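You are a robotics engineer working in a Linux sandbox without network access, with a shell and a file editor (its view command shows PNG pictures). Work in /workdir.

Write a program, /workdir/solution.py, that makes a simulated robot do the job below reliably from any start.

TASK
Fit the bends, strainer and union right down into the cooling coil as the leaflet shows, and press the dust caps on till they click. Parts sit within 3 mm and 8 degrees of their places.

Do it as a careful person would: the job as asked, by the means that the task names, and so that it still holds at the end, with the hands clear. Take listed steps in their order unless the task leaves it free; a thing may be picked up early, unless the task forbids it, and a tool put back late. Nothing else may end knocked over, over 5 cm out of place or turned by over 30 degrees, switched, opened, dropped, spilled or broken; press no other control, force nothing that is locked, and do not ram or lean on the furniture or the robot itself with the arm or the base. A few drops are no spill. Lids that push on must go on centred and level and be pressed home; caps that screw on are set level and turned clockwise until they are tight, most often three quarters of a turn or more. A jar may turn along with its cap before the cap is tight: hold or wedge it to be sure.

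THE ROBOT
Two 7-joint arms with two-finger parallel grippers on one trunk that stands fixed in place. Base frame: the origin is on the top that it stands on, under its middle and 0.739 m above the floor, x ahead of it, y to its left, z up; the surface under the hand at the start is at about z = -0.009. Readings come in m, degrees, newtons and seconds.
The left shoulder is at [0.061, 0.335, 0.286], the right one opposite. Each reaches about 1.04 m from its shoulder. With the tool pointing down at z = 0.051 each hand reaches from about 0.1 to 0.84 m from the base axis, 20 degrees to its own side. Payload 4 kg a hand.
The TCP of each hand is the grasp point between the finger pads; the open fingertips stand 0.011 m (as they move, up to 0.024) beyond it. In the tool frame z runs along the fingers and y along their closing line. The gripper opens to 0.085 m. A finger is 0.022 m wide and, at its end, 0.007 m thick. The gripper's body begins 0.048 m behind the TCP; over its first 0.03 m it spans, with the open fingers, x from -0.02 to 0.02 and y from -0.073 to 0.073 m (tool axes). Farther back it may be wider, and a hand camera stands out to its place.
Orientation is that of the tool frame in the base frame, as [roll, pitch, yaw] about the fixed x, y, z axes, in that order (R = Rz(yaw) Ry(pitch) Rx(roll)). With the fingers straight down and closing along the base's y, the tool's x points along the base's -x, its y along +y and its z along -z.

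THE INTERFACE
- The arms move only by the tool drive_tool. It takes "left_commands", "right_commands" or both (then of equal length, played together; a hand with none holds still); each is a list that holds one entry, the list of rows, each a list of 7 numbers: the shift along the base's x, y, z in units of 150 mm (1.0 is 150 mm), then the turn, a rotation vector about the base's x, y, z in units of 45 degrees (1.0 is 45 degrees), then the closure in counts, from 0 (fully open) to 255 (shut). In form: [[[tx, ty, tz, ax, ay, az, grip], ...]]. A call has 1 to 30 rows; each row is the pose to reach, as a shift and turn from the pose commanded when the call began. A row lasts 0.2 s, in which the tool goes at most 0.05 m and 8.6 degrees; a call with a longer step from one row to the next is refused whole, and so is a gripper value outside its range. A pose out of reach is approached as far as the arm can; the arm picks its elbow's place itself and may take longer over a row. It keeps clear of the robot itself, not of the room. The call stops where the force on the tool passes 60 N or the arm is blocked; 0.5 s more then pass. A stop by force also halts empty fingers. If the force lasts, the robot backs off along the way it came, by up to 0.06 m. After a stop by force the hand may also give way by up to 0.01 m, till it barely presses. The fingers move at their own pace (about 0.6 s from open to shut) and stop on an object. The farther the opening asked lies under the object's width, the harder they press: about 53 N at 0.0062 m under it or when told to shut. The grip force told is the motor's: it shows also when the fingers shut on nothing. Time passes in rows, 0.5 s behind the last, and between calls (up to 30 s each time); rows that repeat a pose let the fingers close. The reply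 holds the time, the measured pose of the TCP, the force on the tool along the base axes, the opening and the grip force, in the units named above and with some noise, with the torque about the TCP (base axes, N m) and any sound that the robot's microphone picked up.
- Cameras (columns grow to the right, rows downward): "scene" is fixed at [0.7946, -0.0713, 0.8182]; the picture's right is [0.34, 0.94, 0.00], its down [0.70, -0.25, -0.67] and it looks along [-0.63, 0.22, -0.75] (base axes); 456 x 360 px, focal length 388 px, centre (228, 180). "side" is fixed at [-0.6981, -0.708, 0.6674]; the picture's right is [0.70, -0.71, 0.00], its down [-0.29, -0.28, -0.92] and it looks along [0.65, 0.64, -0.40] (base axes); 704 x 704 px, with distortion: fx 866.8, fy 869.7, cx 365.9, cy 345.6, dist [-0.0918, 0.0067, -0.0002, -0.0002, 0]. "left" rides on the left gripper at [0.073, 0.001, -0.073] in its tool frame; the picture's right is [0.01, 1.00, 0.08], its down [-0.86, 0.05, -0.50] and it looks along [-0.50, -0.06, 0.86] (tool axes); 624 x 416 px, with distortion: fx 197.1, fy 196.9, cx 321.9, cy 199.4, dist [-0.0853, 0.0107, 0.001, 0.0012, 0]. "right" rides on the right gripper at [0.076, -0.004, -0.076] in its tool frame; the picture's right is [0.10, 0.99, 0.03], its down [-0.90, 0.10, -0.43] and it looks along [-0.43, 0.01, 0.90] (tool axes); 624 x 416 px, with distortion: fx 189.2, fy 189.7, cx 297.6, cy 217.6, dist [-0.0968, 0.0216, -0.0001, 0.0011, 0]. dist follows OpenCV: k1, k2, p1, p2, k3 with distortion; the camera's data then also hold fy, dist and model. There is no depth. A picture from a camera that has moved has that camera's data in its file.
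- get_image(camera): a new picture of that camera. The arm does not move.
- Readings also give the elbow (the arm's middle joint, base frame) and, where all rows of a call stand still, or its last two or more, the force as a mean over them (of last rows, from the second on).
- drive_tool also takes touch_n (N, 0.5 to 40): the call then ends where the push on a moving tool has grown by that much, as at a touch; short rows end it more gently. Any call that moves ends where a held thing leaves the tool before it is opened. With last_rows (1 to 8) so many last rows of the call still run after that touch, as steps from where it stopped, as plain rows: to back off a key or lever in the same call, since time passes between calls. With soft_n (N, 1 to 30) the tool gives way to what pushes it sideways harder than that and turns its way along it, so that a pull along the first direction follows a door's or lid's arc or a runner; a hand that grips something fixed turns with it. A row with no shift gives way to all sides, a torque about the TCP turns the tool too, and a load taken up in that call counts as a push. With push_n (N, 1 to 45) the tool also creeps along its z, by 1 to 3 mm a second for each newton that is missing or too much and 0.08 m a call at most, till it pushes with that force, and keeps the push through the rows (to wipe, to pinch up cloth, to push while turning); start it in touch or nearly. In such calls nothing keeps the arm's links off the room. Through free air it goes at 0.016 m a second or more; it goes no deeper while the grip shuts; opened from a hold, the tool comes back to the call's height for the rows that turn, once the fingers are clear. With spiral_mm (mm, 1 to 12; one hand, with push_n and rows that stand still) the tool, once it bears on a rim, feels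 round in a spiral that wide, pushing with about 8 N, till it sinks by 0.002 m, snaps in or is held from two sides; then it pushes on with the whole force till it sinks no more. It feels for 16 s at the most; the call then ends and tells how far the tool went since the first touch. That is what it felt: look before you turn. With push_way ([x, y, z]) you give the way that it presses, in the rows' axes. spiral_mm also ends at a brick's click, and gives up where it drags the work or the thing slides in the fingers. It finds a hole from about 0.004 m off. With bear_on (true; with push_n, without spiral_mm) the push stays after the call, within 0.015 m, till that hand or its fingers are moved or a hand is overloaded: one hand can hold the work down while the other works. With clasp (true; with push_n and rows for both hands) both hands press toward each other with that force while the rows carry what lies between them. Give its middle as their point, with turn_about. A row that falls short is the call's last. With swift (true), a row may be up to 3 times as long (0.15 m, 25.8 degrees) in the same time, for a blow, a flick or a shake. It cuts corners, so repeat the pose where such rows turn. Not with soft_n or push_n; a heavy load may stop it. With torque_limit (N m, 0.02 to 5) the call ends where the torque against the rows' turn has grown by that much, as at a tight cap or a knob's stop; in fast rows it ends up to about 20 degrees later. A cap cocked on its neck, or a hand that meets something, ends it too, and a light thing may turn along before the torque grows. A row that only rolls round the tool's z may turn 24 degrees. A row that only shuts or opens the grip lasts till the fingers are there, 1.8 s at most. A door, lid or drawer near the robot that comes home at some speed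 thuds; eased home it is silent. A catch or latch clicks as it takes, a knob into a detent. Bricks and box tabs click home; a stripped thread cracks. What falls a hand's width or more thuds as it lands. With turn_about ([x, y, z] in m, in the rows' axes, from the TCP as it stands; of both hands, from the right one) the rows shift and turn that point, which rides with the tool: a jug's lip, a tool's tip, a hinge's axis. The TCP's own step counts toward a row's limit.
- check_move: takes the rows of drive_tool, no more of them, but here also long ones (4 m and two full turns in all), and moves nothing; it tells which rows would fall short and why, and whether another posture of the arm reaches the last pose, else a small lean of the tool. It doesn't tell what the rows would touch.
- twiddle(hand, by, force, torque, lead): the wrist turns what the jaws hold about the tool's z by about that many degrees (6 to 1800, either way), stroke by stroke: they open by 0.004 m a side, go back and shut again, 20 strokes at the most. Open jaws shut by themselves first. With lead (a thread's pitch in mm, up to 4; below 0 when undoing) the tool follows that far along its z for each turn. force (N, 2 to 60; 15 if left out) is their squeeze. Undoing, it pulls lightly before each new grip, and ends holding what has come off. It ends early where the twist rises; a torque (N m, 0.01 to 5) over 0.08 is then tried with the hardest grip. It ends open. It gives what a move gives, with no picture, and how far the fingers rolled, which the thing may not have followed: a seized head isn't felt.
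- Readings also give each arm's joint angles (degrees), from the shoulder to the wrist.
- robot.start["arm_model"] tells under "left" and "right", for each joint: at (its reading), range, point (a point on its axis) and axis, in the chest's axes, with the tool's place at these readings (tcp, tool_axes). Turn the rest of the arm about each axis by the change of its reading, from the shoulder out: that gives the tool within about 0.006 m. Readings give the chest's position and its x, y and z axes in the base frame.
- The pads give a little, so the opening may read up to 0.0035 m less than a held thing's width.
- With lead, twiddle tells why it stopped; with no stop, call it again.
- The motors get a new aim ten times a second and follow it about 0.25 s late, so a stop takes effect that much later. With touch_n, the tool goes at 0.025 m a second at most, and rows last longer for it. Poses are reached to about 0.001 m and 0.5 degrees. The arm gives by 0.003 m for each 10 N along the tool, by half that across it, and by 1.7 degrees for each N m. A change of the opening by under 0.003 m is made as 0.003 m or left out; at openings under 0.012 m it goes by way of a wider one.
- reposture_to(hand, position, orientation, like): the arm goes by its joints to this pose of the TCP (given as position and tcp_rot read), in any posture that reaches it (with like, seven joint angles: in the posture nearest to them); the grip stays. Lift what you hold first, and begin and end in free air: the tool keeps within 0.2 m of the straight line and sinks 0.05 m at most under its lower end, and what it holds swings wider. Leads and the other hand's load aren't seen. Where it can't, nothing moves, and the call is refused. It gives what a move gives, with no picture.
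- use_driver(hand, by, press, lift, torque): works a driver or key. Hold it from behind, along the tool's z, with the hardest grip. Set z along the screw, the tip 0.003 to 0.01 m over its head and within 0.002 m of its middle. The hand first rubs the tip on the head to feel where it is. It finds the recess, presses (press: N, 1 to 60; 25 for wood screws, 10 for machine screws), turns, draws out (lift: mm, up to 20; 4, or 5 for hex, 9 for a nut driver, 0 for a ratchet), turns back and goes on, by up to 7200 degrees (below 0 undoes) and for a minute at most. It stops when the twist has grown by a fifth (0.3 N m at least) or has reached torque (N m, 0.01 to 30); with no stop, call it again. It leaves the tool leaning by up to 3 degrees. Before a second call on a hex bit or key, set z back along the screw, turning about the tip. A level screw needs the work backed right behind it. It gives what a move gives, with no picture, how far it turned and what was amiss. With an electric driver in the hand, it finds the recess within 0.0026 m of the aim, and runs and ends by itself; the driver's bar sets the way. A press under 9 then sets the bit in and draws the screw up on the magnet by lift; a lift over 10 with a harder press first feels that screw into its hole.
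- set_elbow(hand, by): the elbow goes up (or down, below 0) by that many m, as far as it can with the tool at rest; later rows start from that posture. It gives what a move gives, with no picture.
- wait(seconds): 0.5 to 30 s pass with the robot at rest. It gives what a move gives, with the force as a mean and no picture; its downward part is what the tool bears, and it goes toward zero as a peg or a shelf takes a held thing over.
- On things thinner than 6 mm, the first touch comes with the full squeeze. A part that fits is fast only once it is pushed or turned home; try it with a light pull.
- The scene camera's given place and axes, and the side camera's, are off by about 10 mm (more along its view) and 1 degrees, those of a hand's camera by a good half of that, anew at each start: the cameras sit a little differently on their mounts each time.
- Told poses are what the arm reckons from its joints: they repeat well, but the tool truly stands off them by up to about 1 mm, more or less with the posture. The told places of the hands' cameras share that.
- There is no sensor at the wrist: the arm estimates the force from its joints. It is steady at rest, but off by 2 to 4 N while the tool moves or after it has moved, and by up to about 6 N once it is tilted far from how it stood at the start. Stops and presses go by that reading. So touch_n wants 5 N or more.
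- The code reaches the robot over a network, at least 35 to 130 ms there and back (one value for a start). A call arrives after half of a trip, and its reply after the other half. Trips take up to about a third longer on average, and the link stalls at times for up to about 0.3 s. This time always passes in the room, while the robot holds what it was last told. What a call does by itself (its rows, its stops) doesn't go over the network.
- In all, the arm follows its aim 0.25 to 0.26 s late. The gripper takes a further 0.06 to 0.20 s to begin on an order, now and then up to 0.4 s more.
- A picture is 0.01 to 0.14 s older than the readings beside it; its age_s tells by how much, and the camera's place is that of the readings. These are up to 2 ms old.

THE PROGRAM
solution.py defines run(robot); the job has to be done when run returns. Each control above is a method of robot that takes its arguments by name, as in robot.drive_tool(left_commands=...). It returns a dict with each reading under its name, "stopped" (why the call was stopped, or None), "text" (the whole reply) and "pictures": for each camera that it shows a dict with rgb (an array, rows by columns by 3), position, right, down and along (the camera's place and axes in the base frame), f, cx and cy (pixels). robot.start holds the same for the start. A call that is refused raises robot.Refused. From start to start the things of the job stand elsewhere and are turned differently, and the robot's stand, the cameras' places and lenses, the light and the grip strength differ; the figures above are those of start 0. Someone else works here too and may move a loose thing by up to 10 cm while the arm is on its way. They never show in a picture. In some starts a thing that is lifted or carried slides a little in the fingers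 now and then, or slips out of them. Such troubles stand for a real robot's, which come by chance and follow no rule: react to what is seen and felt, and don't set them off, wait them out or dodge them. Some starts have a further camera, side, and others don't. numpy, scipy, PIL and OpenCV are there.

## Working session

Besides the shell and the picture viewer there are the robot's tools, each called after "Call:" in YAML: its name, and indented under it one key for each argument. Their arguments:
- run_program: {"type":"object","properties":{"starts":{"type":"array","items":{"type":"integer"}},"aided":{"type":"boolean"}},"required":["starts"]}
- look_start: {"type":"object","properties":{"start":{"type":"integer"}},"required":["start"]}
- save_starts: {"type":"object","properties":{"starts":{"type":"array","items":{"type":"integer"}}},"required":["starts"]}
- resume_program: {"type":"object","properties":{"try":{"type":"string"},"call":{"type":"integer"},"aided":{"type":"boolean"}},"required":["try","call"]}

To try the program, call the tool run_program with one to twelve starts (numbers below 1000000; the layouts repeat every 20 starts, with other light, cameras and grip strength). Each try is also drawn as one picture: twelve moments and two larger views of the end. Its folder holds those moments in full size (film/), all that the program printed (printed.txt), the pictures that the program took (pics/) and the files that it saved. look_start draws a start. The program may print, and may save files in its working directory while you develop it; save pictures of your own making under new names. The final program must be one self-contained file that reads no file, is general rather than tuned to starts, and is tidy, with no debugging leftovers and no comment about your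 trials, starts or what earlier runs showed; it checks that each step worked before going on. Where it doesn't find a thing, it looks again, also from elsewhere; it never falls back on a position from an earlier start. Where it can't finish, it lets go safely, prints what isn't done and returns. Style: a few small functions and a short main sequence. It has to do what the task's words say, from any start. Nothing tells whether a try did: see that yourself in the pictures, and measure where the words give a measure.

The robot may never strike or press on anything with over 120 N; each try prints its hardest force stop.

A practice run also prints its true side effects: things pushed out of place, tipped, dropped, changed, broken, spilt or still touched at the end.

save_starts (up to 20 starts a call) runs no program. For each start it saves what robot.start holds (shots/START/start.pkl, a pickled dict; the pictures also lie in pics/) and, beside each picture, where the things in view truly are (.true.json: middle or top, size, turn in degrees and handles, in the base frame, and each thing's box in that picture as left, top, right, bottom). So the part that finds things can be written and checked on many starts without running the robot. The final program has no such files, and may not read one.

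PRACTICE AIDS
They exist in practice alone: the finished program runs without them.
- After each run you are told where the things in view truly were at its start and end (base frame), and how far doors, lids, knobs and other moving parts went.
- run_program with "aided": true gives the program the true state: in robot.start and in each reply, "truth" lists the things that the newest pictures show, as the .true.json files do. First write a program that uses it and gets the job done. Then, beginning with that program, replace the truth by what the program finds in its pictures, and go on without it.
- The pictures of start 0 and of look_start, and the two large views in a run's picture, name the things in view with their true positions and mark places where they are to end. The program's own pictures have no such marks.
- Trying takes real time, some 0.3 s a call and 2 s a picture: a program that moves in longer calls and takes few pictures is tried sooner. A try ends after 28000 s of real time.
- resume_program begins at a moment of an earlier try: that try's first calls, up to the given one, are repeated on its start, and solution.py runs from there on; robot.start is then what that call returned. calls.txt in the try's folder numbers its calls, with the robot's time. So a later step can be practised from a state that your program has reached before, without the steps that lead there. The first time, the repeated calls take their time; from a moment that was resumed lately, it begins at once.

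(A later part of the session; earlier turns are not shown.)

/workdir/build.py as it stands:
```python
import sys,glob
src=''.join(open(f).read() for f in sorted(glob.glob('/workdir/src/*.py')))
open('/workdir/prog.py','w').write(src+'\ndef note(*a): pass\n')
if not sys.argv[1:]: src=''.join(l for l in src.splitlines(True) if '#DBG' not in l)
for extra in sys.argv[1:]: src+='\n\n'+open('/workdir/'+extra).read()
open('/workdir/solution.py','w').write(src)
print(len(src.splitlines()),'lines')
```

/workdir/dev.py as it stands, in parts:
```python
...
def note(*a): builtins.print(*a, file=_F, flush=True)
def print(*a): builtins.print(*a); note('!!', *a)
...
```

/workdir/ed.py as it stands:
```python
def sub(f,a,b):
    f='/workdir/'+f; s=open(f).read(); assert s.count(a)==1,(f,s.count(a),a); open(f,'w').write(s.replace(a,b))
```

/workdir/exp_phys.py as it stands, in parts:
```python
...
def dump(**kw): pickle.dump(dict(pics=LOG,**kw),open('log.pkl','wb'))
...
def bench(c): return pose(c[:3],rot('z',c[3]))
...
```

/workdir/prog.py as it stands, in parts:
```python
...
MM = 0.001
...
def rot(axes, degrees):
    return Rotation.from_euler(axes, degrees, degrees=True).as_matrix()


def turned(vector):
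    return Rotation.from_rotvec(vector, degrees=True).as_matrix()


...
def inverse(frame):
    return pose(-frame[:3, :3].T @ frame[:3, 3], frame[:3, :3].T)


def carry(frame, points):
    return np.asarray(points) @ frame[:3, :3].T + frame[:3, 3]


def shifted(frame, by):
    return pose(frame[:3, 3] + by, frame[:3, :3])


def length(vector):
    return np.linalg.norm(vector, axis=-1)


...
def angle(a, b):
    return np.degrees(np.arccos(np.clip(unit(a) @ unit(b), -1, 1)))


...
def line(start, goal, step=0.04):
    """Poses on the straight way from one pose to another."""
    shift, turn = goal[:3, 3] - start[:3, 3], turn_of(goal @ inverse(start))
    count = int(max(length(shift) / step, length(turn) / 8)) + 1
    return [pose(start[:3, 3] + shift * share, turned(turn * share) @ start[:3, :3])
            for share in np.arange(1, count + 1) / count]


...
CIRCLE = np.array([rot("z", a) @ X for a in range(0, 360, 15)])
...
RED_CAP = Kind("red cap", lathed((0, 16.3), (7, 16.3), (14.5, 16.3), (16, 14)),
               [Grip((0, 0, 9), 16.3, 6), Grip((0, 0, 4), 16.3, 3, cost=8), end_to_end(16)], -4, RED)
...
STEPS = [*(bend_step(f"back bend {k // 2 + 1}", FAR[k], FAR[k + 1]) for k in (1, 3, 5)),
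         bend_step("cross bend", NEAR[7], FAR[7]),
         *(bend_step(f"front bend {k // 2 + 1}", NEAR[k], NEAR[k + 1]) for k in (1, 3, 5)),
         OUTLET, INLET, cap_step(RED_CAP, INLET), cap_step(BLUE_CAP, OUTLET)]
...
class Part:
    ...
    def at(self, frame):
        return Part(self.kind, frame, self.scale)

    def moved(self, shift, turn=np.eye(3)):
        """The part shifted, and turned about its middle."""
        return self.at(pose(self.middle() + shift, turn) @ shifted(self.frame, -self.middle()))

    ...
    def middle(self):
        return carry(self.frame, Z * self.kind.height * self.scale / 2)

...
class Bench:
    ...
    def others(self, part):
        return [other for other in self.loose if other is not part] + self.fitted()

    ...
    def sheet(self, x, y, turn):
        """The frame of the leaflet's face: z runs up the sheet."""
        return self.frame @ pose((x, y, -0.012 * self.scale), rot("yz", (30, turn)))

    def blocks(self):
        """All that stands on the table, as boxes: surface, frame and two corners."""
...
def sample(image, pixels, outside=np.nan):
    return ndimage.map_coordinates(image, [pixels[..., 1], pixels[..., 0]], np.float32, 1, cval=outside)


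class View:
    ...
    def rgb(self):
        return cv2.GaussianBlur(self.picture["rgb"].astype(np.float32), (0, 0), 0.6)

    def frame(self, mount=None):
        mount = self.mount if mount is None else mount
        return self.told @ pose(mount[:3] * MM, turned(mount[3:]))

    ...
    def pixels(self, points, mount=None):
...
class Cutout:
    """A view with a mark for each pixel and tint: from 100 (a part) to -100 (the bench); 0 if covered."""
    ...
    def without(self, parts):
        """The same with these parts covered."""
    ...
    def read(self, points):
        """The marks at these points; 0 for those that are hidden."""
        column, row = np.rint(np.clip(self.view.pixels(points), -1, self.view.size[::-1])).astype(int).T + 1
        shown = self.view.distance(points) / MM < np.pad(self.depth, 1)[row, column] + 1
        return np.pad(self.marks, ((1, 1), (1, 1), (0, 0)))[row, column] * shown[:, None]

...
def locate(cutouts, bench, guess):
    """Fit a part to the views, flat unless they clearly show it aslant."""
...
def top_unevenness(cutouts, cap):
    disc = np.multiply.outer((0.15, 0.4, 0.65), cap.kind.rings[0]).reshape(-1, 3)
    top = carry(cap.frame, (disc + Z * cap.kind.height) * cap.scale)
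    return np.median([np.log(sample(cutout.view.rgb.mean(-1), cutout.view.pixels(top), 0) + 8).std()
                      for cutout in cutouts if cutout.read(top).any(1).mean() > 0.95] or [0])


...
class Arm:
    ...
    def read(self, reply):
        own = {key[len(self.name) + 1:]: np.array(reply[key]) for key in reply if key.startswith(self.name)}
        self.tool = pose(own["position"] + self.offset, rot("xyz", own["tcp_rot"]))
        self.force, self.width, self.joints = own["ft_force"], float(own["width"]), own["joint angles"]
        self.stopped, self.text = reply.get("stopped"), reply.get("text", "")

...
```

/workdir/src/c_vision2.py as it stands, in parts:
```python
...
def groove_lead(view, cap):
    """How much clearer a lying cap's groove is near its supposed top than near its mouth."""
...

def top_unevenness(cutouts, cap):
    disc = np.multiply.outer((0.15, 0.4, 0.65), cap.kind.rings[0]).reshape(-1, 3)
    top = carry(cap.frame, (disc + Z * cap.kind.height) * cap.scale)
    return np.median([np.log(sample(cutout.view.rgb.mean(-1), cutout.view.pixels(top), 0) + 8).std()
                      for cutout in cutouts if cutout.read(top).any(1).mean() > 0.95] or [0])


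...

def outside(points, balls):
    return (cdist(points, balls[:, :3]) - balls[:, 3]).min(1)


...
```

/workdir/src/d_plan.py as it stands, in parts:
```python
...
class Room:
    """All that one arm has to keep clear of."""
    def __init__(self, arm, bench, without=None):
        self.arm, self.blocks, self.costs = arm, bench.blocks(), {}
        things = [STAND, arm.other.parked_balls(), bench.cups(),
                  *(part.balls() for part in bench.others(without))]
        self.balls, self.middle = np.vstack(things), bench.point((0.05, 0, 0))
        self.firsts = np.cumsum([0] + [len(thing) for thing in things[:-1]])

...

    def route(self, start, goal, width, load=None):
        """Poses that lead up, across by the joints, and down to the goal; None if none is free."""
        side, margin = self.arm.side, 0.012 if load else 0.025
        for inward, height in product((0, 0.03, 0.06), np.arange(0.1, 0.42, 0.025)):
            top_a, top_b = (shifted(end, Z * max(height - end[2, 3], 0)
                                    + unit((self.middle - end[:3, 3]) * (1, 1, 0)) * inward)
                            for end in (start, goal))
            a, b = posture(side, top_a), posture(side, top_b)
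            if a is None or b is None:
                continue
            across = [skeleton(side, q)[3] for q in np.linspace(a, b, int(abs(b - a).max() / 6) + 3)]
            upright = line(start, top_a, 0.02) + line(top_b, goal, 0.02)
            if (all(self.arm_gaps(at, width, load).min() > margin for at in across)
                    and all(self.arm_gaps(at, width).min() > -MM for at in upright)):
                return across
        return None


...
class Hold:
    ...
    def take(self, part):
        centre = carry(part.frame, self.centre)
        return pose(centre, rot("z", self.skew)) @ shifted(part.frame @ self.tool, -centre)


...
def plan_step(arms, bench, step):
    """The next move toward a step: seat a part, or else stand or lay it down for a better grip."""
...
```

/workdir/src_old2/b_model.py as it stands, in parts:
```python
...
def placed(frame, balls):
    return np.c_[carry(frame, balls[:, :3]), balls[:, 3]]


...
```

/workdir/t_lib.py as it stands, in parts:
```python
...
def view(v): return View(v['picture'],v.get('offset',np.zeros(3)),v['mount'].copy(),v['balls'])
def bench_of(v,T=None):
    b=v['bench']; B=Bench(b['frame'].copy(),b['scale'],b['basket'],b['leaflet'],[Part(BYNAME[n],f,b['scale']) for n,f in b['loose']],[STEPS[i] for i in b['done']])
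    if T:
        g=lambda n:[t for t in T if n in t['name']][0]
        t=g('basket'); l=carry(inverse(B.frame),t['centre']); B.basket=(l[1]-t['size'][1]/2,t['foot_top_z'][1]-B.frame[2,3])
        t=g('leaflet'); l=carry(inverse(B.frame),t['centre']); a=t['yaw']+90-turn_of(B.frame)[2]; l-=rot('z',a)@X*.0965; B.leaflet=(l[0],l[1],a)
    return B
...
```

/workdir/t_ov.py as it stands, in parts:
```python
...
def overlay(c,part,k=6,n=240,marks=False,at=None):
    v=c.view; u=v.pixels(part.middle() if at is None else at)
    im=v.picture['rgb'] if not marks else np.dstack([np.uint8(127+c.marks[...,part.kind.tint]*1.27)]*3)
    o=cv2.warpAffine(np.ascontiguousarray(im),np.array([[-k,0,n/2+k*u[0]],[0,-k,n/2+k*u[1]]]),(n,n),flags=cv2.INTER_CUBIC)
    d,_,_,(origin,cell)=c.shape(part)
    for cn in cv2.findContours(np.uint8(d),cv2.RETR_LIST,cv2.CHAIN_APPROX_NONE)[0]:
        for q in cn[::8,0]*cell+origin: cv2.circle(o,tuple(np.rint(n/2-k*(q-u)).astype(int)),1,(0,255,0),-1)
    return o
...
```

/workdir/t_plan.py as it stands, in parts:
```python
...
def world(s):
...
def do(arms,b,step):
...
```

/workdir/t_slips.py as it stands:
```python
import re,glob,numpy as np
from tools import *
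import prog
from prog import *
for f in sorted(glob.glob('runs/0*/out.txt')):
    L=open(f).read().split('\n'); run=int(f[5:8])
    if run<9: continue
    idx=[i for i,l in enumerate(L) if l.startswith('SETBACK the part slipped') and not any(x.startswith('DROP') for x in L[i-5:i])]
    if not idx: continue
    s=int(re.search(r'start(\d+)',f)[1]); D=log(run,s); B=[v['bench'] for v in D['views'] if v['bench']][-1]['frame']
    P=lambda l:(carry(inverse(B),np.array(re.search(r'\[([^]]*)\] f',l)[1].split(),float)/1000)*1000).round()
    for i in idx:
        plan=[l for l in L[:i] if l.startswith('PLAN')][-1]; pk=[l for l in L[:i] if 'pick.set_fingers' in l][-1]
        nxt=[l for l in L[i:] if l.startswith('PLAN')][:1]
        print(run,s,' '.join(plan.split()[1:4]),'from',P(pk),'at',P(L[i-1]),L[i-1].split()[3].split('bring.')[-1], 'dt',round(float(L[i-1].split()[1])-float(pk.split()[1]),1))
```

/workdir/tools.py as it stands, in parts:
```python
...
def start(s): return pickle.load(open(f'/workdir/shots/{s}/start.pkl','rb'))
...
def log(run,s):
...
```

```bash
cd /workdir && ls runs | tr '\n' ' '; sed -i 's/if run<9: continue/if run<9 or not re.search(r"start\\d+\/",f): continue/' t_slips.py && python3 t_slips.py; sed -n '603,616p' runs/019_start25/out.txt | cut -c1-200
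```

```text
003_start16 004_start15 005_start1001 006_start0 006_start10 006_start12 006_start15 006_start17 006_start3 006_start5016 006_start6 007_start7 008_start2 008_start8 009_start0 009_start1 009_start11 009_start12 009_start14 009_start16 009_start17 009_start19 009_start3 009_start4 009_start5 009_start6 010_start5 011_start0 011_start2 011_start6 012_start2 013_start0 013_start1 013_start10 013_start11 013_start12 013_start14 013_start16 013_start17 013_start19 013_start3 013_start5 013_start6 014_start10 015_start0 015_start1 015_start11 015_start14 015_start16 015_start17 015_start19 015_start5 016_start0 016_start1 016_start11 016_start14 016_start16 016_start17 016_start19 016_start5 017_start16 018_start17 018_start24 018_start26 018_start27 018_start29 018_start30 018_start32 018_start34 019_start22 019_start25 019_start28 019_start31 019_start33 019_start35 019_start38 019_start47 top 0.013 [(0, 146, 0.09), (90, 139, -0.01), (90, 140, 0.01), (90, 139, 0.01), (90, 136, 0.01)]
examine red cap 3 [ 1.2 -0.3 -0. ] 0 0.54
PLAN red cap left final cost 4.7 lean 0 0 [ 0.2007 -0.2105  0.0118] tilt 0 w 0.0154 c 0.0 0 1.7s
  #518 1241.5 l pipe_up.bring.pick.set_fingers.drive.command [ 229.9 -179.3   82. ] f [-2.1  0.4  0.3] w 0.0291 q [  72   44    1   85   -1   51 -116] ["left joints allow a turn about the tool's z of:
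  #519 1242.5 l pipe_up.bring.pick.travel.move.drive.command [ 229.4 -179.   100.1] f [-2.5  0.7 -0.6] w 0.0291 q [  72   42    1   84   -1   53 -116] ["left joints allow a turn about the tool's z of:
  #520 1250.5 l pipe_up.bring.pick.travel.swing.command [ 200.5 -210.9   99.4] f [-1.3  0.3  0.1] w 0.0291 q [75 45  0 79  0 56 26] 
  #521 1251.5 l pipe_up.bring.pick.travel.move.drive.command [ 200.4 -210.9   81.9] f [-2.1  0.3 -0.5] w 0.0291 q [76 46  1 80 -1 54 27] ["left joints allow a turn about the tool's z of: [190.0, -220.
  #522 picture 136 pipe_up.bring.pick
absent? red cap 0.69 263
  #523 1254.5 l pipe_up.bring.pick.feel.drive.command [ 200.7 -210.6   31.3] f [-2.   0.8  0.8] w 0.0291 q [76 51  0 81  0 48 27] ["left joints allow a turn about the tool's z of: [190.0, -220.0]"]
  #524 1256.3 l pipe_up.bring.pick.set_fingers.drive.command [ 200.7 -210.6   31.2] f [-2.   0.8  0.8] w 0.0 q [76 51  0 81  0 48 27] ["left joints allow a turn about the tool's z of: [190.0, -220.0]"
SETBACK the fingers missed the red cap pipe_up.bring.pick
  #525 1257.9 l pipe_up.bring.back_out.let_go.set_fingers.drive.command [ 200.7 -210.6   31.2] f [-2.   0.8  0.8] w 0.008 q [76 51  0 81  0 48 27] ["left joints allow a turn about the tool's z of: [19
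  #526 1259.3 l pipe_up.bring.back_out.let_go.move.drive.command [ 201.  -210.7   82.1] f [-1.7  1.1 -0.1] w 0.008 q [75 46  0 80  0 54 26] ["left joints allow a turn about the tool's z of: [190.0, -2Traceback (most recent call last):
  File "/workdir/t_slips.py", line 10, in <module>
    s=int(re.search(r'start(\d+)',f)[1]); D=log(run,s); B=[v['bench'] for v in D['views'] if v['bench']][-1]['frame']
                                            ~~~^^^^^^^
  File "/workdir/tools.py", line 30, in log
    f=open(glob.glob(f'/workdir/runs/{run:03d}_*t{s}/log.pkl')[0],'rb'); D=pickle.load(f)
           ~~~~~~~~~~~~~~~~~~~~~~~~~~~~~~~~~~~~~~~~~~~~~~~~~~~^^^
IndexError: list index out of range
```

```bash
cd /workdir && sed -i 's/    if not idx: continue/    if not idx or not glob.glob(f.replace("out.txt","log.pkl")): continue/' t_slips.py && python3 t_slips.py
```

```text
13 3 strainer right final from [  47. -191.   52.] at [ 54. -58. 222.] pipe_up.advance.insert.travel.move.drive.command dt 4.1
13 5 union right final from [  68. -350.   38.] at [ 118. -208.  175.] pipe_up.advance.insert.travel.move.drive.command dt 4.9
13 5 union right final from [ 113. -235.   49.] at [ 113. -104.  173.] pipe_up.advance.insert.travel.move.drive.command dt 5.1
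13 5 red cap left from [-105. -224.   29.] at [ 100. -194.   90.] pipe_up.advance.set_down.travel.move.drive.command dt 5.4
13 6 front bend 3 from [ 118. -382.   14.] at [  23. -383.   39.] pipe_up.advance.set_down.travel.move.drive.command dt 4.5
16 5 union right final from [  66. -350.   38.] at [102. -63. 175.] insert.travel.move.drive.command dt 4.9
18 17 back bend 3 from [-10. 268.  47.] at [  8. 218. 199.] insert.travel.move.drive.command dt 3.7
18 17 union left final from [  48. -222.   49.] at [  72. -112.  178.] insert.travel.move.drive.command dt 4.1
18 26 front bend 2 from [-87. 249.  47.] at [-10. 120. 198.] insert.travel.move.drive.command dt 4.2
18 26 front bend 2 from [-154.  121.   16.] at [ 120. -232.  171.] set_down.travel.move.drive.command dt 7.2
18 26 front bend 2 from [ 183. -147.   22.] at [ 134. -321.   85.] set_down.travel.move.drive.command dt 6.4
18 29 front bend 2 from [-58. 270.  48.] at [-35. 224. 201.] insert.travel.move.drive.command dt 3.8
19 25 strainer right final from [  70. -183.   52.] at [  75. -147.  198.] insert.move.drive.command dt 3.8
19 31 front bend 2 from [ -7.  11. 131.] at [-27.   8. 148.] insert.press.drive.command dt 9.4
```

```bash
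cd /workdir
grep -h -A1 "^top" runs/019_start*/out.txt | grep -v "^--" | paste - - | awk '{print $2, $(NF-1)}' | sort -n | awk '$1>0.035' | tr '\n' ';' | cut -c1-2500; echo; grep -n "picture" runs/019_start25/out.txt | awk -F: '$1>668 && $1<684'; grep -n -E "^top|^examine red" runs/019_start38/out.txt | cut -c1-150| sed -n '20,40p'
```

```text
0.036 0;0.036 0;0.038 0;0.039 0;0.039 0;0.042 0;0.045 0;0.056 0;0.064 180;0.064 180;0.09 180;0.094 180;0.094 90;0.095 180;0.098 180;0.1 180;0.101 180;0.104 180;0.104 180;0.107 180;0.186 173;

671:  #570 picture 155 pipe_up.take_stock.examine.view_closely.look_round.look_at
674:  #573 picture 156 pipe_up.take_stock.examine.view_closely.look_round.look_at
678:  #577 picture 157 pipe_up.take_stock.examine.view_closely.look_round.look_at
682:  #581 picture 158 pipe_up.take_stock.examine.view_closely.look_round.look_at
776:top 0.104 [(0, 153, -0.04), (90, 160, 0.01), (90, 160, -0.01), (90, 154, 0.01), (90, 156, 0.01)]
777:examine red cap 4 [-1.4 -1.4 -0.1] 180 0.63
786:top 0.018 [(9, 304, -0.01), (90, 340, -0.01), (90, 280, 0.01), (90, 329, 0.01), (90, 334, 0.01)]
847:top 0.1 [(0, 158, -0.04), (90, 171, -0.03), (90, 167, -0.05), (90, 157, 0.0), (90, 158, -0.01)]
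848:examine red cap 4 [-1.6 -1.7 -0.1] 180 0.66
857:top 0.021 [(10, 299, -0.05), (90, 326, -0.02), (90, 270, 0.0), (90, 316, 0.0), (90, 315, 0.01)]
918:top 0.104 [(0, 157, -0.05), (90, 161, -0.06), (90, 160, -0.05), (90, 156, -0.0), (90, 158, -0.02)]
919:examine red cap 4 [-1.  -1.5 -0.1] 180 0.64
928:top 0.015 [(0, 299, -0.02), (90, 324, -0.01), (64, 271, 0.0), (90, 318, 0.0), (90, 306, 0.01)]
989:top 0.095 [(0, 158, -0.06), (90, 165, -0.03), (90, 167, -0.03), (90, 157, -0.0), (90, 156, -0.0)]
990:examine red cap 4 [-1.4 -1.6 -0.1] 180 0.65
999:top 0.021 [(0, 306, -0.01), (90, 337, -0.02), (63, 277, -0.01), (90, 335, -0.0), (90, 324, 0.01)]
1060:top 0.098 [(0, 161, -0.04), (90, 169, 0.01), (90, 170, 0.01), (90, 162, 0.01), (90, 160, 0.01)]
1061:examine red cap 4 [-1.7 -1.4 -0.1] 180 0.66
1070:top 0.016 [(8, 297, -0.02), (90, 329, -0.01), (63, 278, 0.01), (90, 322, 0.01), (90, 312, 0.01)]
1131:top 0.094 [(0, 163, -0.03), (90, 167, 0.0), (90, 170, -0.02), (90, 163, -0.01), (90, 163, 0.0)]
1132:examine red cap 4 [-1.8 -1.8 -0.1] 180 0.67
1141:top 0.018 [(0, 306, -0.03), (90, 343, -0.01), (64, 279, 0.01), (90, 329, 0.01), (90, 326, 0.0)]
1202:top 0.09 [(0, 159, -0.06), (90, 168, -0.03), (90, 168, -0.05), (90, 158, 0.01), (90, 157, 0.02)]
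1203:examine red cap 4 [-1.7 -1.4 -0.1] 180 0.65
1212:top 0.017 [(0, 310, -0.01), (90, 329, -0.0), (90, 294, 0.01), (90, 323, 0.01), (90, 317, 0.0)]
```

```bash
cd /workdir && cat t_ov.py t_cap6.py t_plan.py
```

```text
from t_lib import *
def true_parts(T,b):
    out=[]
    for n,k in KIND.items():
        for t in T:
            if n in t['name'] and t['tilt']<8:
                out.append(Part(k,pose(np.array(t['centre'])-Z*k.height*b.scale/2,rot('z',t['yaw']+90)),b.scale))
    return out
def overlay(c,part,k=6,n=240,marks=False,at=None):
    v=c.view; u=v.pixels(part.middle() if at is None else at)
    im=v.picture['rgb'] if not marks else np.dstack([np.uint8(127+c.marks[...,part.kind.tint]*1.27)]*3)
    o=cv2.warpAffine(np.ascontiguousarray(im),np.array([[-k,0,n/2+k*u[0]],[0,-k,n/2+k*u[1]]]),(n,n),flags=cv2.INTER_CUBIC)
    d,_,_,(origin,cell)=c.shape(part)
    for cn in cv2.findContours(np.uint8(d),cv2.RETR_LIST,cv2.CHAIN_APPROX_NONE)[0]:
        for q in cn[::8,0]*cell+origin: cv2.circle(o,tuple(np.rint(n/2-k*(q-u)).astype(int)),1,(0,255,0),-1)
    return o
if __name__=='__main__':
    r,s=map(int,sys.argv[1].split('/')); D=log(r,s); V=[v for v in D['views'] if v['who'].startswith('view_half')]
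    b=bench_of(V[-1],D['truth']); W=[Cutout(view(v),b,[]) for v in V]
    ims=[]; TP=true_parts(D['truth'],b)
    for p in [TP[int(i)] for i in sys.argv[2:]]:
        for v in (W[:4] if p.kind is not BEND else W[6:10]):
            ims+= [overlay(v,p,5,180),overlay(v,p,5,180,True)]
    sheet(ims,8,'v/a.png')
from t_cap import *
from t_ov import overlay
L=[x for x in pickle.load(open('/tmp/caps0.pkl','rb')) if x[2]['tilt']>45]
ims=[]
for r,s,t,b,C,fits in [[x for x in L if x[:2]==(13,5)][4],[x for x in L if x[:2]==(13,10)][5]]:
    p=locate_cap(C,b,fits[2]); print([round(groove_lead(c.view,p),2) for c in C])
    for c in C[:4]:
        o=overlay(c,p,5,160); u=c.view.pixels(p.middle()); q=c.view.pixels(carry(p.frame,Z*.016*p.scale)); cv2.circle(o,tuple(np.rint(80-5*(q-u)).astype(int)),3,(0,255,255),-1); ims.append(o)
sheet(ims,8,'v/caps2.png')
from t_lib import *
class R: pass
def world(s):
    T=truth(s); r=R(); r.start=start(s); g=lambda n:[t for t in T if n in t['name']]
    if glob.glob(f'v/bench{s}.pkl'): b=bench_of(pickle.load(open(f'v/bench{s}.pkl','rb')))
    else:
        c=g('small cool')[0]; k=g('job board')[0]['size'][0]/.68
        b=bench_of(dict(bench=dict(frame=pose([*c['centre'][:2],c['foot_top_z'][0]],rot('z',c['yaw']+90)),scale=k,basket=0,leaflet=0,loose=[],done=[])),T)
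        for n,kind in KIND.items():
            for t in g(n):
                A=rot('z',t['yaw']+90)@rot('y',90 if t['tilt']>60 else 0)
                b.loose.append(grounded(Part(kind,pose(np.array(t['centre'])-A[:,2]*kind.height*k/2,A),k),b))
    for p in b.loose:
        if p.kind.tint and (s not in (6,10) or p.kind is BLUE_CAP): p.frame=grounded(p.moved(0,p.frame[:3,:3].T),b).frame
    arms=Arm(r,'right'),Arm(r,'left'); arms[0].other,arms[1].other=arms[::-1]
    for a in arms: a.tool=a.rest; a.joints=posture(a.side,a.tool); a.parked=True
    return arms,b
def do(arms,b,step):
    out=[]
    for _ in range(4):
        try: p=plan_step(arms,b,step)
        except Setback as e: return out+['FAIL%s'%[((q.middle()*1e3).round().tolist(),round(angle(q.frame[:3,2],Z))) for q in b.loose if q.kind is step.kind]]
        out.append('%s%s%.0f/%.0f,%.0f'%(p.arm.name[0],'' if p.seats else '*',p.cost,lean(p.hold.take(p.part)),lean(p.goal@p.hold.tool))+('' if p.cost<8 else ' w%.0f g%.1f'%(p.hold.width*1e3,1e3*Room(p.arm,b,p.part).arm_gaps(p.hold.take(p.part),p.opening).min())))
        p.arm.parked=False; p.arm.other.parked=True; b.loose.remove(p.part)
        if p.seats: b.placed.append(step); return out
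        b.loose.append(p.part.at(p.goal))
    return out+['FAILLOOP']
def why(arms,b,part):
    from collections import Counter
    names=[s for s,_,_ in b.blocks()]; names[-6:]='label','plate','plate','basket','shirt','leaflet'; names+=['STAND','other','cups']+['part']*20
    for a in arms:
        room=Room(a,b,part); best=[]
        for h in holds(part,b):
            t=h.take(part); c,w=h.cost,h.width
            if lean(t)>66: continue
            G=[room.arm_gaps(x,ww) for x,ww in ((t,w),(t,w+.006),(hover(t),w+.006))]
            if min(map(len,G))>1: g=np.min(G,0); best.append((round(float(g.min())*1e3,1),names[g.argmin()],round(lean(t)),round(w*1e3),c))
        print('  ',a.name,sorted(best)[::-1][:5])
if __name__=='__main__':
  for s in map(int,sys.argv[1:]) if sys.argv[1:] else range(20):
    arms,b=world(s); out=[]; t0=time.time()
    for step in STEPS:
        o=do(arms,b,step); out+=[x for x in o if 'FAIL' in x or '*' in x or not x.endswith('/0,0')]
        if 'FAIL' in o[-1]: why(arms,b,[q for q in b.loose if q.kind is step.kind][0])
    print(s,'%.0fs'%(time.time()-t0),' '.join(out),flush=True)
```

```bash
cd /workdir && cat > t_cap7.py <<'EOF'
from t_ov import *
import prog; prog.note=lambda *a:None
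ims=[]
def case(r,s,ids):
    D=log(r,s); V=[D['views'][i] for i in ids]; b=bench_of(V[-1])
    t=[t for v in V for t in (v['truth'] or []) if 'red dust' in t['name']][-1]
    p=[p for p in b.loose if p.kind is RED_CAP][0]
    C=[Cutout(view(v),b).without(b.others(p)) for v in V]
    f=locate(C,b,p.moved(0,p.frame[:3,:3].T)); print(t['centre'],t['tilt'],f.middle(),[round(float(top_unevenness([c],f)),3) for c in C])
    for c in C[:4]: ims.append(overlay(c,f,7,200))
case(19,25,range(155,159))
import re
L=open('runs/019_start38/out.txt').read().split('\n')[755:776]
case(19,38,[int(re.search(r'picture (\d+)',l)[1]) for l in L if 'picture' in l and 'examine' in l][-4:])
sheet(ims,4,'v/caps3.png')
EOF
python3 t_cap7.py
```

```text
[0.265, -0.141, 0.012] 0 [ 0.265  -0.1393  0.0118] [0.052, 0.064, 0.0, 0.114]
[0.073, 0.012, 0.004] 90 [0.0741 0.0134 0.0043] [0.093, 0.0, 0.104, 0.104]
```

View /workdir/v/caps3.png

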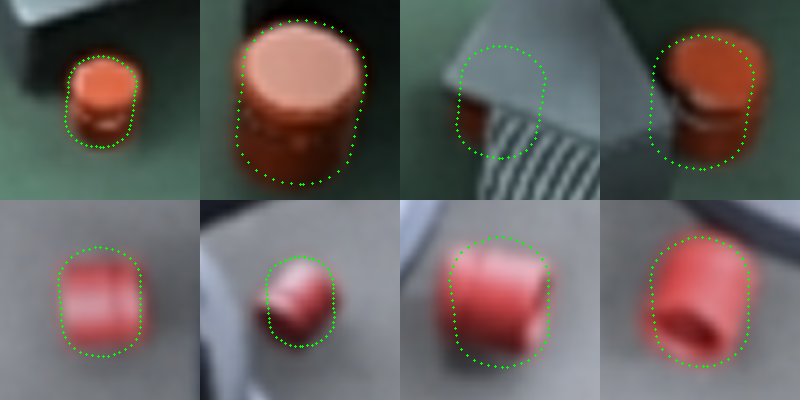

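```bash
cd /workdir && cat > t_cap8.py <<'EOF'
from t_lib import *
import prog,re,itertools; prog.note=lambda *a:None
def feats(C,cap):
    disc=np.multiply.outer((0.15,0.4,0.65),cap.kind.rings[0]).reshape(-1,3)
    out=[]
    for c in C:
        top=carry(cap.frame,(disc+Z*cap.kind.height)*cap.scale)
        if c.read(top).any(1).mean()<=.95: continue
        im=np.log(c.view.rgb.mean(-1)+8); row=[]
        for d in (0,1,1.5):
            sh=np.vstack([np.zeros(3),CIRCLE[::3]*d*MM])
            row.append(sample(im,c.view.pixels(top+sh[:,None]),0).std(1).min())
        R=carry(cap.frame,(np.multiply.outer((0.15,0.3,0.8),cap.kind.rings[0])+Z*cap.kind.height)*cap.scale)
        s=sample(im,c.view.pixels(R),0); row.append(np.median(s[2])-s[:2].mean()); out.append(row)
    return np.array(out)
out=[]
for f in sorted(glob.glob('runs/01[3-9]*/log.pkl')):
    r=int(f[5:8]); s=int(re.search(r'start(\d+)',f)[1]); D=log(r,s); n=0; seen={}
    for key,G in itertools.groupby(D['views'],key=lambda v:'examine' in v['who']):
        if not key: continue
        G=list(G); b=bench_of(G[0])
        for p in [p for p in b.loose if p.kind.tint]:
            V=[v for v in G if length((v['tool'][:3,3]-p.middle())[:2])<.16 and angle(carry(inverse(view(v).frame()),p.middle()),Z)<22 and abs(carry(inverse(v['tool']),p.middle())[1])<.004][:4]
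            T=[t for v in V for t in (v['truth'] or []) if p.kind.name.split()[0]+' dust' in t['name']]
            if len(V)<2 or not T or length(p.middle()-T[-1]['centre'])>.008 or length(np.subtract(T[0]['centre'],T[-1]['centre']))>.001: continue
            k=tuple(T[-1]['centre']); seen[k]=seen.get(k,0)+1
            if seen[k]>3: continue
            C=[Cutout(view(v),b).without(b.others(p)) for v in V]
            fit=locate(C,b,p.moved(0,p.frame[:3,:3].T)); F=feats(C,fit)
            if len(F): out.append((r,s,p.kind.name,T[-1]['tilt'],round(T[-1]['centre'][2],3),round(angle(fit.frame[:3,2],Z)),F))
pickle.dump(out,open('/tmp/capf.pkl','wb')); print(len(out))
EOF
time python3 t_cap8.py; python3 - <<'EOF'
import pickle,numpy as np
np.set_printoptions(precision=3,suppress=True,linewidth=200)
O=pickle.load(open('/tmp/capf.pkl','rb'))
for name,sel in (('up',lambda o:o[3]<15 and o[4]<.05),('lying',lambda o:75<o[3]<105),('other',lambda o:o[4]>.05)):
    S=[o for o in O if sel(o)]; M=np.array([np.median(o[6],0) for o in S]); print(name,len(S)); 
    if name!='other': print(np.percentile(M,[0,5,50,95,99,100],0).T)
    else:
        for o,m in zip(S,M): print(o[:6],m)
EOF
```

```text
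177
up 145
[[ 0.006  0.008  0.015  0.034  0.066  0.07 ]
 [ 0.006  0.007  0.011  0.023  0.03   0.032]
 [ 0.006  0.007  0.012  0.024  0.03   0.031]
 [-0.151 -0.096 -0.042 -0.012 -0.003  0.003]]
lying 30
[[ 0.092  0.094  0.16   0.192  0.203  0.208]
 [ 0.083  0.084  0.143  0.173  0.184  0.188]
 [ 0.078  0.079  0.136  0.171  0.173  0.173]
 [-0.176 -0.168 -0.107 -0.012  0.002  0.006]]
other 2
(19, 35, 'red cap', 0, 0.095, 0) [ 0.023  0.012  0.013 -0.04 ]
(19, 35, 'red cap', 0, 0.095, 0) [ 0.025  0.013  0.014 -0.046]
real	2m20.945s
user	2m17.454s
sys	0m3.245s
```

```bash
cd /workdir && cp -r src src_old4 && python3 - <<'EOF'
from ed import sub
import re
s=open('src/c_vision2.py').read()
a=s.index('def top_unevenness'); b=s.index('def outside')
s=s[:a]+'''def top_shades(cutouts, cap):
    """How uneven a standing cap's upper end looks, and how much darker its middle is than its rim."""
    disc = np.multiply.outer((0.15, 0.4, 0.65, 0.82), cap.kind.rings[0])
    top, looks = carry(cap.frame, (disc + Z * cap.kind.height) * cap.scale), []
    for view in (cutout.view for cutout in cutouts if cutout.read(top[2]).any(1).mean() > 0.9):
        shades = np.log(sample(view.rgb.mean(-1), view.pixels(top + 1.2 * MM * CIRCLE[:, None, None]), 0) + 8)
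        looks.append((shades[:, :3].std((1, 2)).min(), np.median(shades[:, 3]) - shades[:, 0].mean()))
    return np.median(looks or [(0, 0)], 0)


def locate_cap(cutouts, bench, cap):
    """A cap's outline hardly tells how it lies; its even top, its hollow and its groove do."""
    best, *lying = (locate(cutouts, bench, cap.moved(0, rot("yz", attitude) @ cap.frame[:3, :3].T))
                    for attitude in ((0, 0), (90, 0), (90, 45), (90, 90), (90, 135)))
    uneven, hollow = top_shades(cutouts, best)
    note('top', round(uneven, 3), round(hollow, 3), [(round(angle(p.frame[:3, 2], Z)), round(p.area), round(float(sum(groove_lead(cutout.view, p) for cutout in cutouts)), 2)) for p in [best, *lying]]) #DBG
    reverse = hollow > 0.05
    if best.frame[2, 2] < 0.7 or uneven > 0.052 and not reverse:
        best = max(lying, key=lambda fit: fit.area)
        reverse = sum(groove_lead(cutout.view, best) for cutout in cutouts) < 0
    if reverse:
        best.frame = best.moved(0, turned(180 * best.frame[:3, 0])).frame
    return best


'''+s[b:]
open('src/c_vision2.py','w').write(s)
sub('src/d_plan.py','''        for inward, height in product((0, 0.03, 0.06), np.arange(0.1, 0.42, 0.025)):
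''','''        for inward, height, berth in product((0, 0.03, 0.06), np.arange(0.1, 0.42, 0.025), (0.085, 0)[not load:]):
''')
sub('src/d_plan.py','''            upright = line(start''','''            across = self.round_coil(across, berth) if berth else across
            upright = line(start''')
sub('src/d_plan.py','''    def route(self''','''    def round_coil(self, way, berth):
        """A way bent so that it runs beside the coil: what falls between the sockets is hard to get out."""
        x, y, _ = carry(inverse(self.frame), [at[:3, 3] for at in way]).T
        side = 1 if x[abs(y).argmin()] > -0.04 else -1
        limits = [side * x[end] + 2 * abs(y - y[end]) for end in (0, -1)] + [2 * (0.21 - abs(y))]
        shifts = (np.min(limits, 0).clip(max=berth) - side * x).clip(0)
        return [shifted(at, side * shift * self.frame[:3, 0]) for at, shift in zip(way, shifts)]

    def route(self''')
sub('src/d_plan.py','self.arm, self.blocks, self.costs = arm, bench.blocks(), {}','self.arm, self.frame, self.blocks, self.costs = arm, bench.frame, bench.blocks(), {}')
EOF
python3 build.py dev.py; cat > t_route.py <<'EOF'
from t_plan import *
im=np.full((500,1000,3),255,np.uint8); q=lambda p:(int(500-p[1]*1000),int(280-p[0]*1000))
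cv2.rectangle(im,q((-.031,-.143)),q((.031,.143)),(0,0,0)); cv2.rectangle(im,q((-.112,-.337)),q((.172,.337)),(0,128,0))
for s in map(int,sys.argv[1:]):
    arms,b=world(s)
    for step in STEPS:
        while 1:
            p=plan_step(arms,b,step); take=p.hold.take(p.part)
            A=Room(p.arm,b,p.part).route(shifted(take,Z*.025),shifted(p.goal@p.hold.tool,Z*.024),p.hold.width,p.part.at(inverse(p.hold.tool)))
            P=carry(inverse(b.frame),[a[:3,3] for a in A]); c=tuple(int(x) for x in np.random.randint(0,200,3))
            cv2.polylines(im,[np.array([q(x) for x in P])],False,c); [cv2.circle(im,q(x),2,c,-1) for x in P]
            p.arm.parked=False; p.arm.other.parked=True; b.loose.remove(p.part)
            if p.seats: b.placed.append(step); break
            b.loose.append(p.part.at(p.goal))
cv2.imwrite('v/route.png',im)
EOF
python3 t_route.py 2 6
```

```text
1558 lines
```

View /workdir/v/route.png

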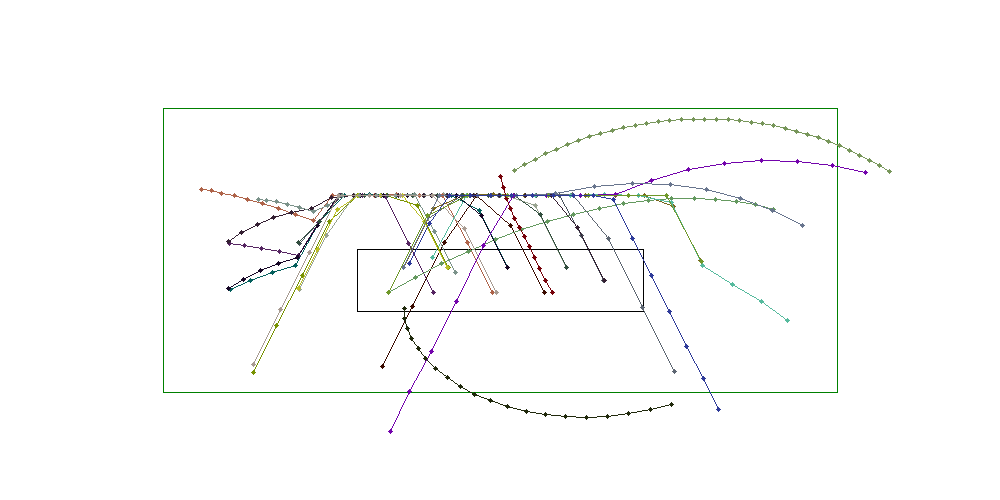

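```bash
cd /workdir && python3 - <<'EOF'
from ed import sub
sub('src/d_plan.py','side = 1 if x[abs(y).argmin()] > -0.04 else -1','side = -1 if (x[abs(y) < 0.17] < -0.06).any() else 1')
sub('src/d_plan.py','''        for inward, height, berth in product((0, 0.03, 0.06), np.arange(0.1, 0.42, 0.025), (0.085, 0)[not load:]):
''','''        for inward, height, berth in product((0, 0.03, 0.06), np.arange(0.1, 0.42, 0.025), berths):
''')
sub('src/d_plan.py','''        side, margin = self.arm.side, 0.012 if load else 0.025
''','''        side = self.arm.side
        margin, berths = (0.012, (0.085, 0)) if load else (0.025, (0,))
''')
EOF
python3 build.py dev.py; (python3 mock.py 6 9 | tail -4 | cut -c1-200) & (python3 mock.py 17 | tail -4 | cut -c1-200); wait
```

```text
1559 lines
All parts are fitted.
17 calls 366 misses [0, 0, 0, 0, 0, 0, 0, 0, 0, 0, 0]
front bend 3: the part slipped out of the fingers; looking again
All parts are fitted.
6 calls 497 misses [0, 0, 0, 0, 0, 0, 0, 0, 0, 0, 0]
```

```bash
cd /workdir && grep -c "DROP" solution.py; grep -n "round_coil\|top_shades" solution.py; ls runs | tail -2; ps aux | grep -c "solution"
```

```text
0
771:def top_shades(cutouts, cap):
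785:    uneven, hollow = top_shades(cutouts, best)
895:    def round_coil(self, way, berth):
915:            across = self.round_coil(across, berth) if berth else across
019_start38
019_start47
1
```

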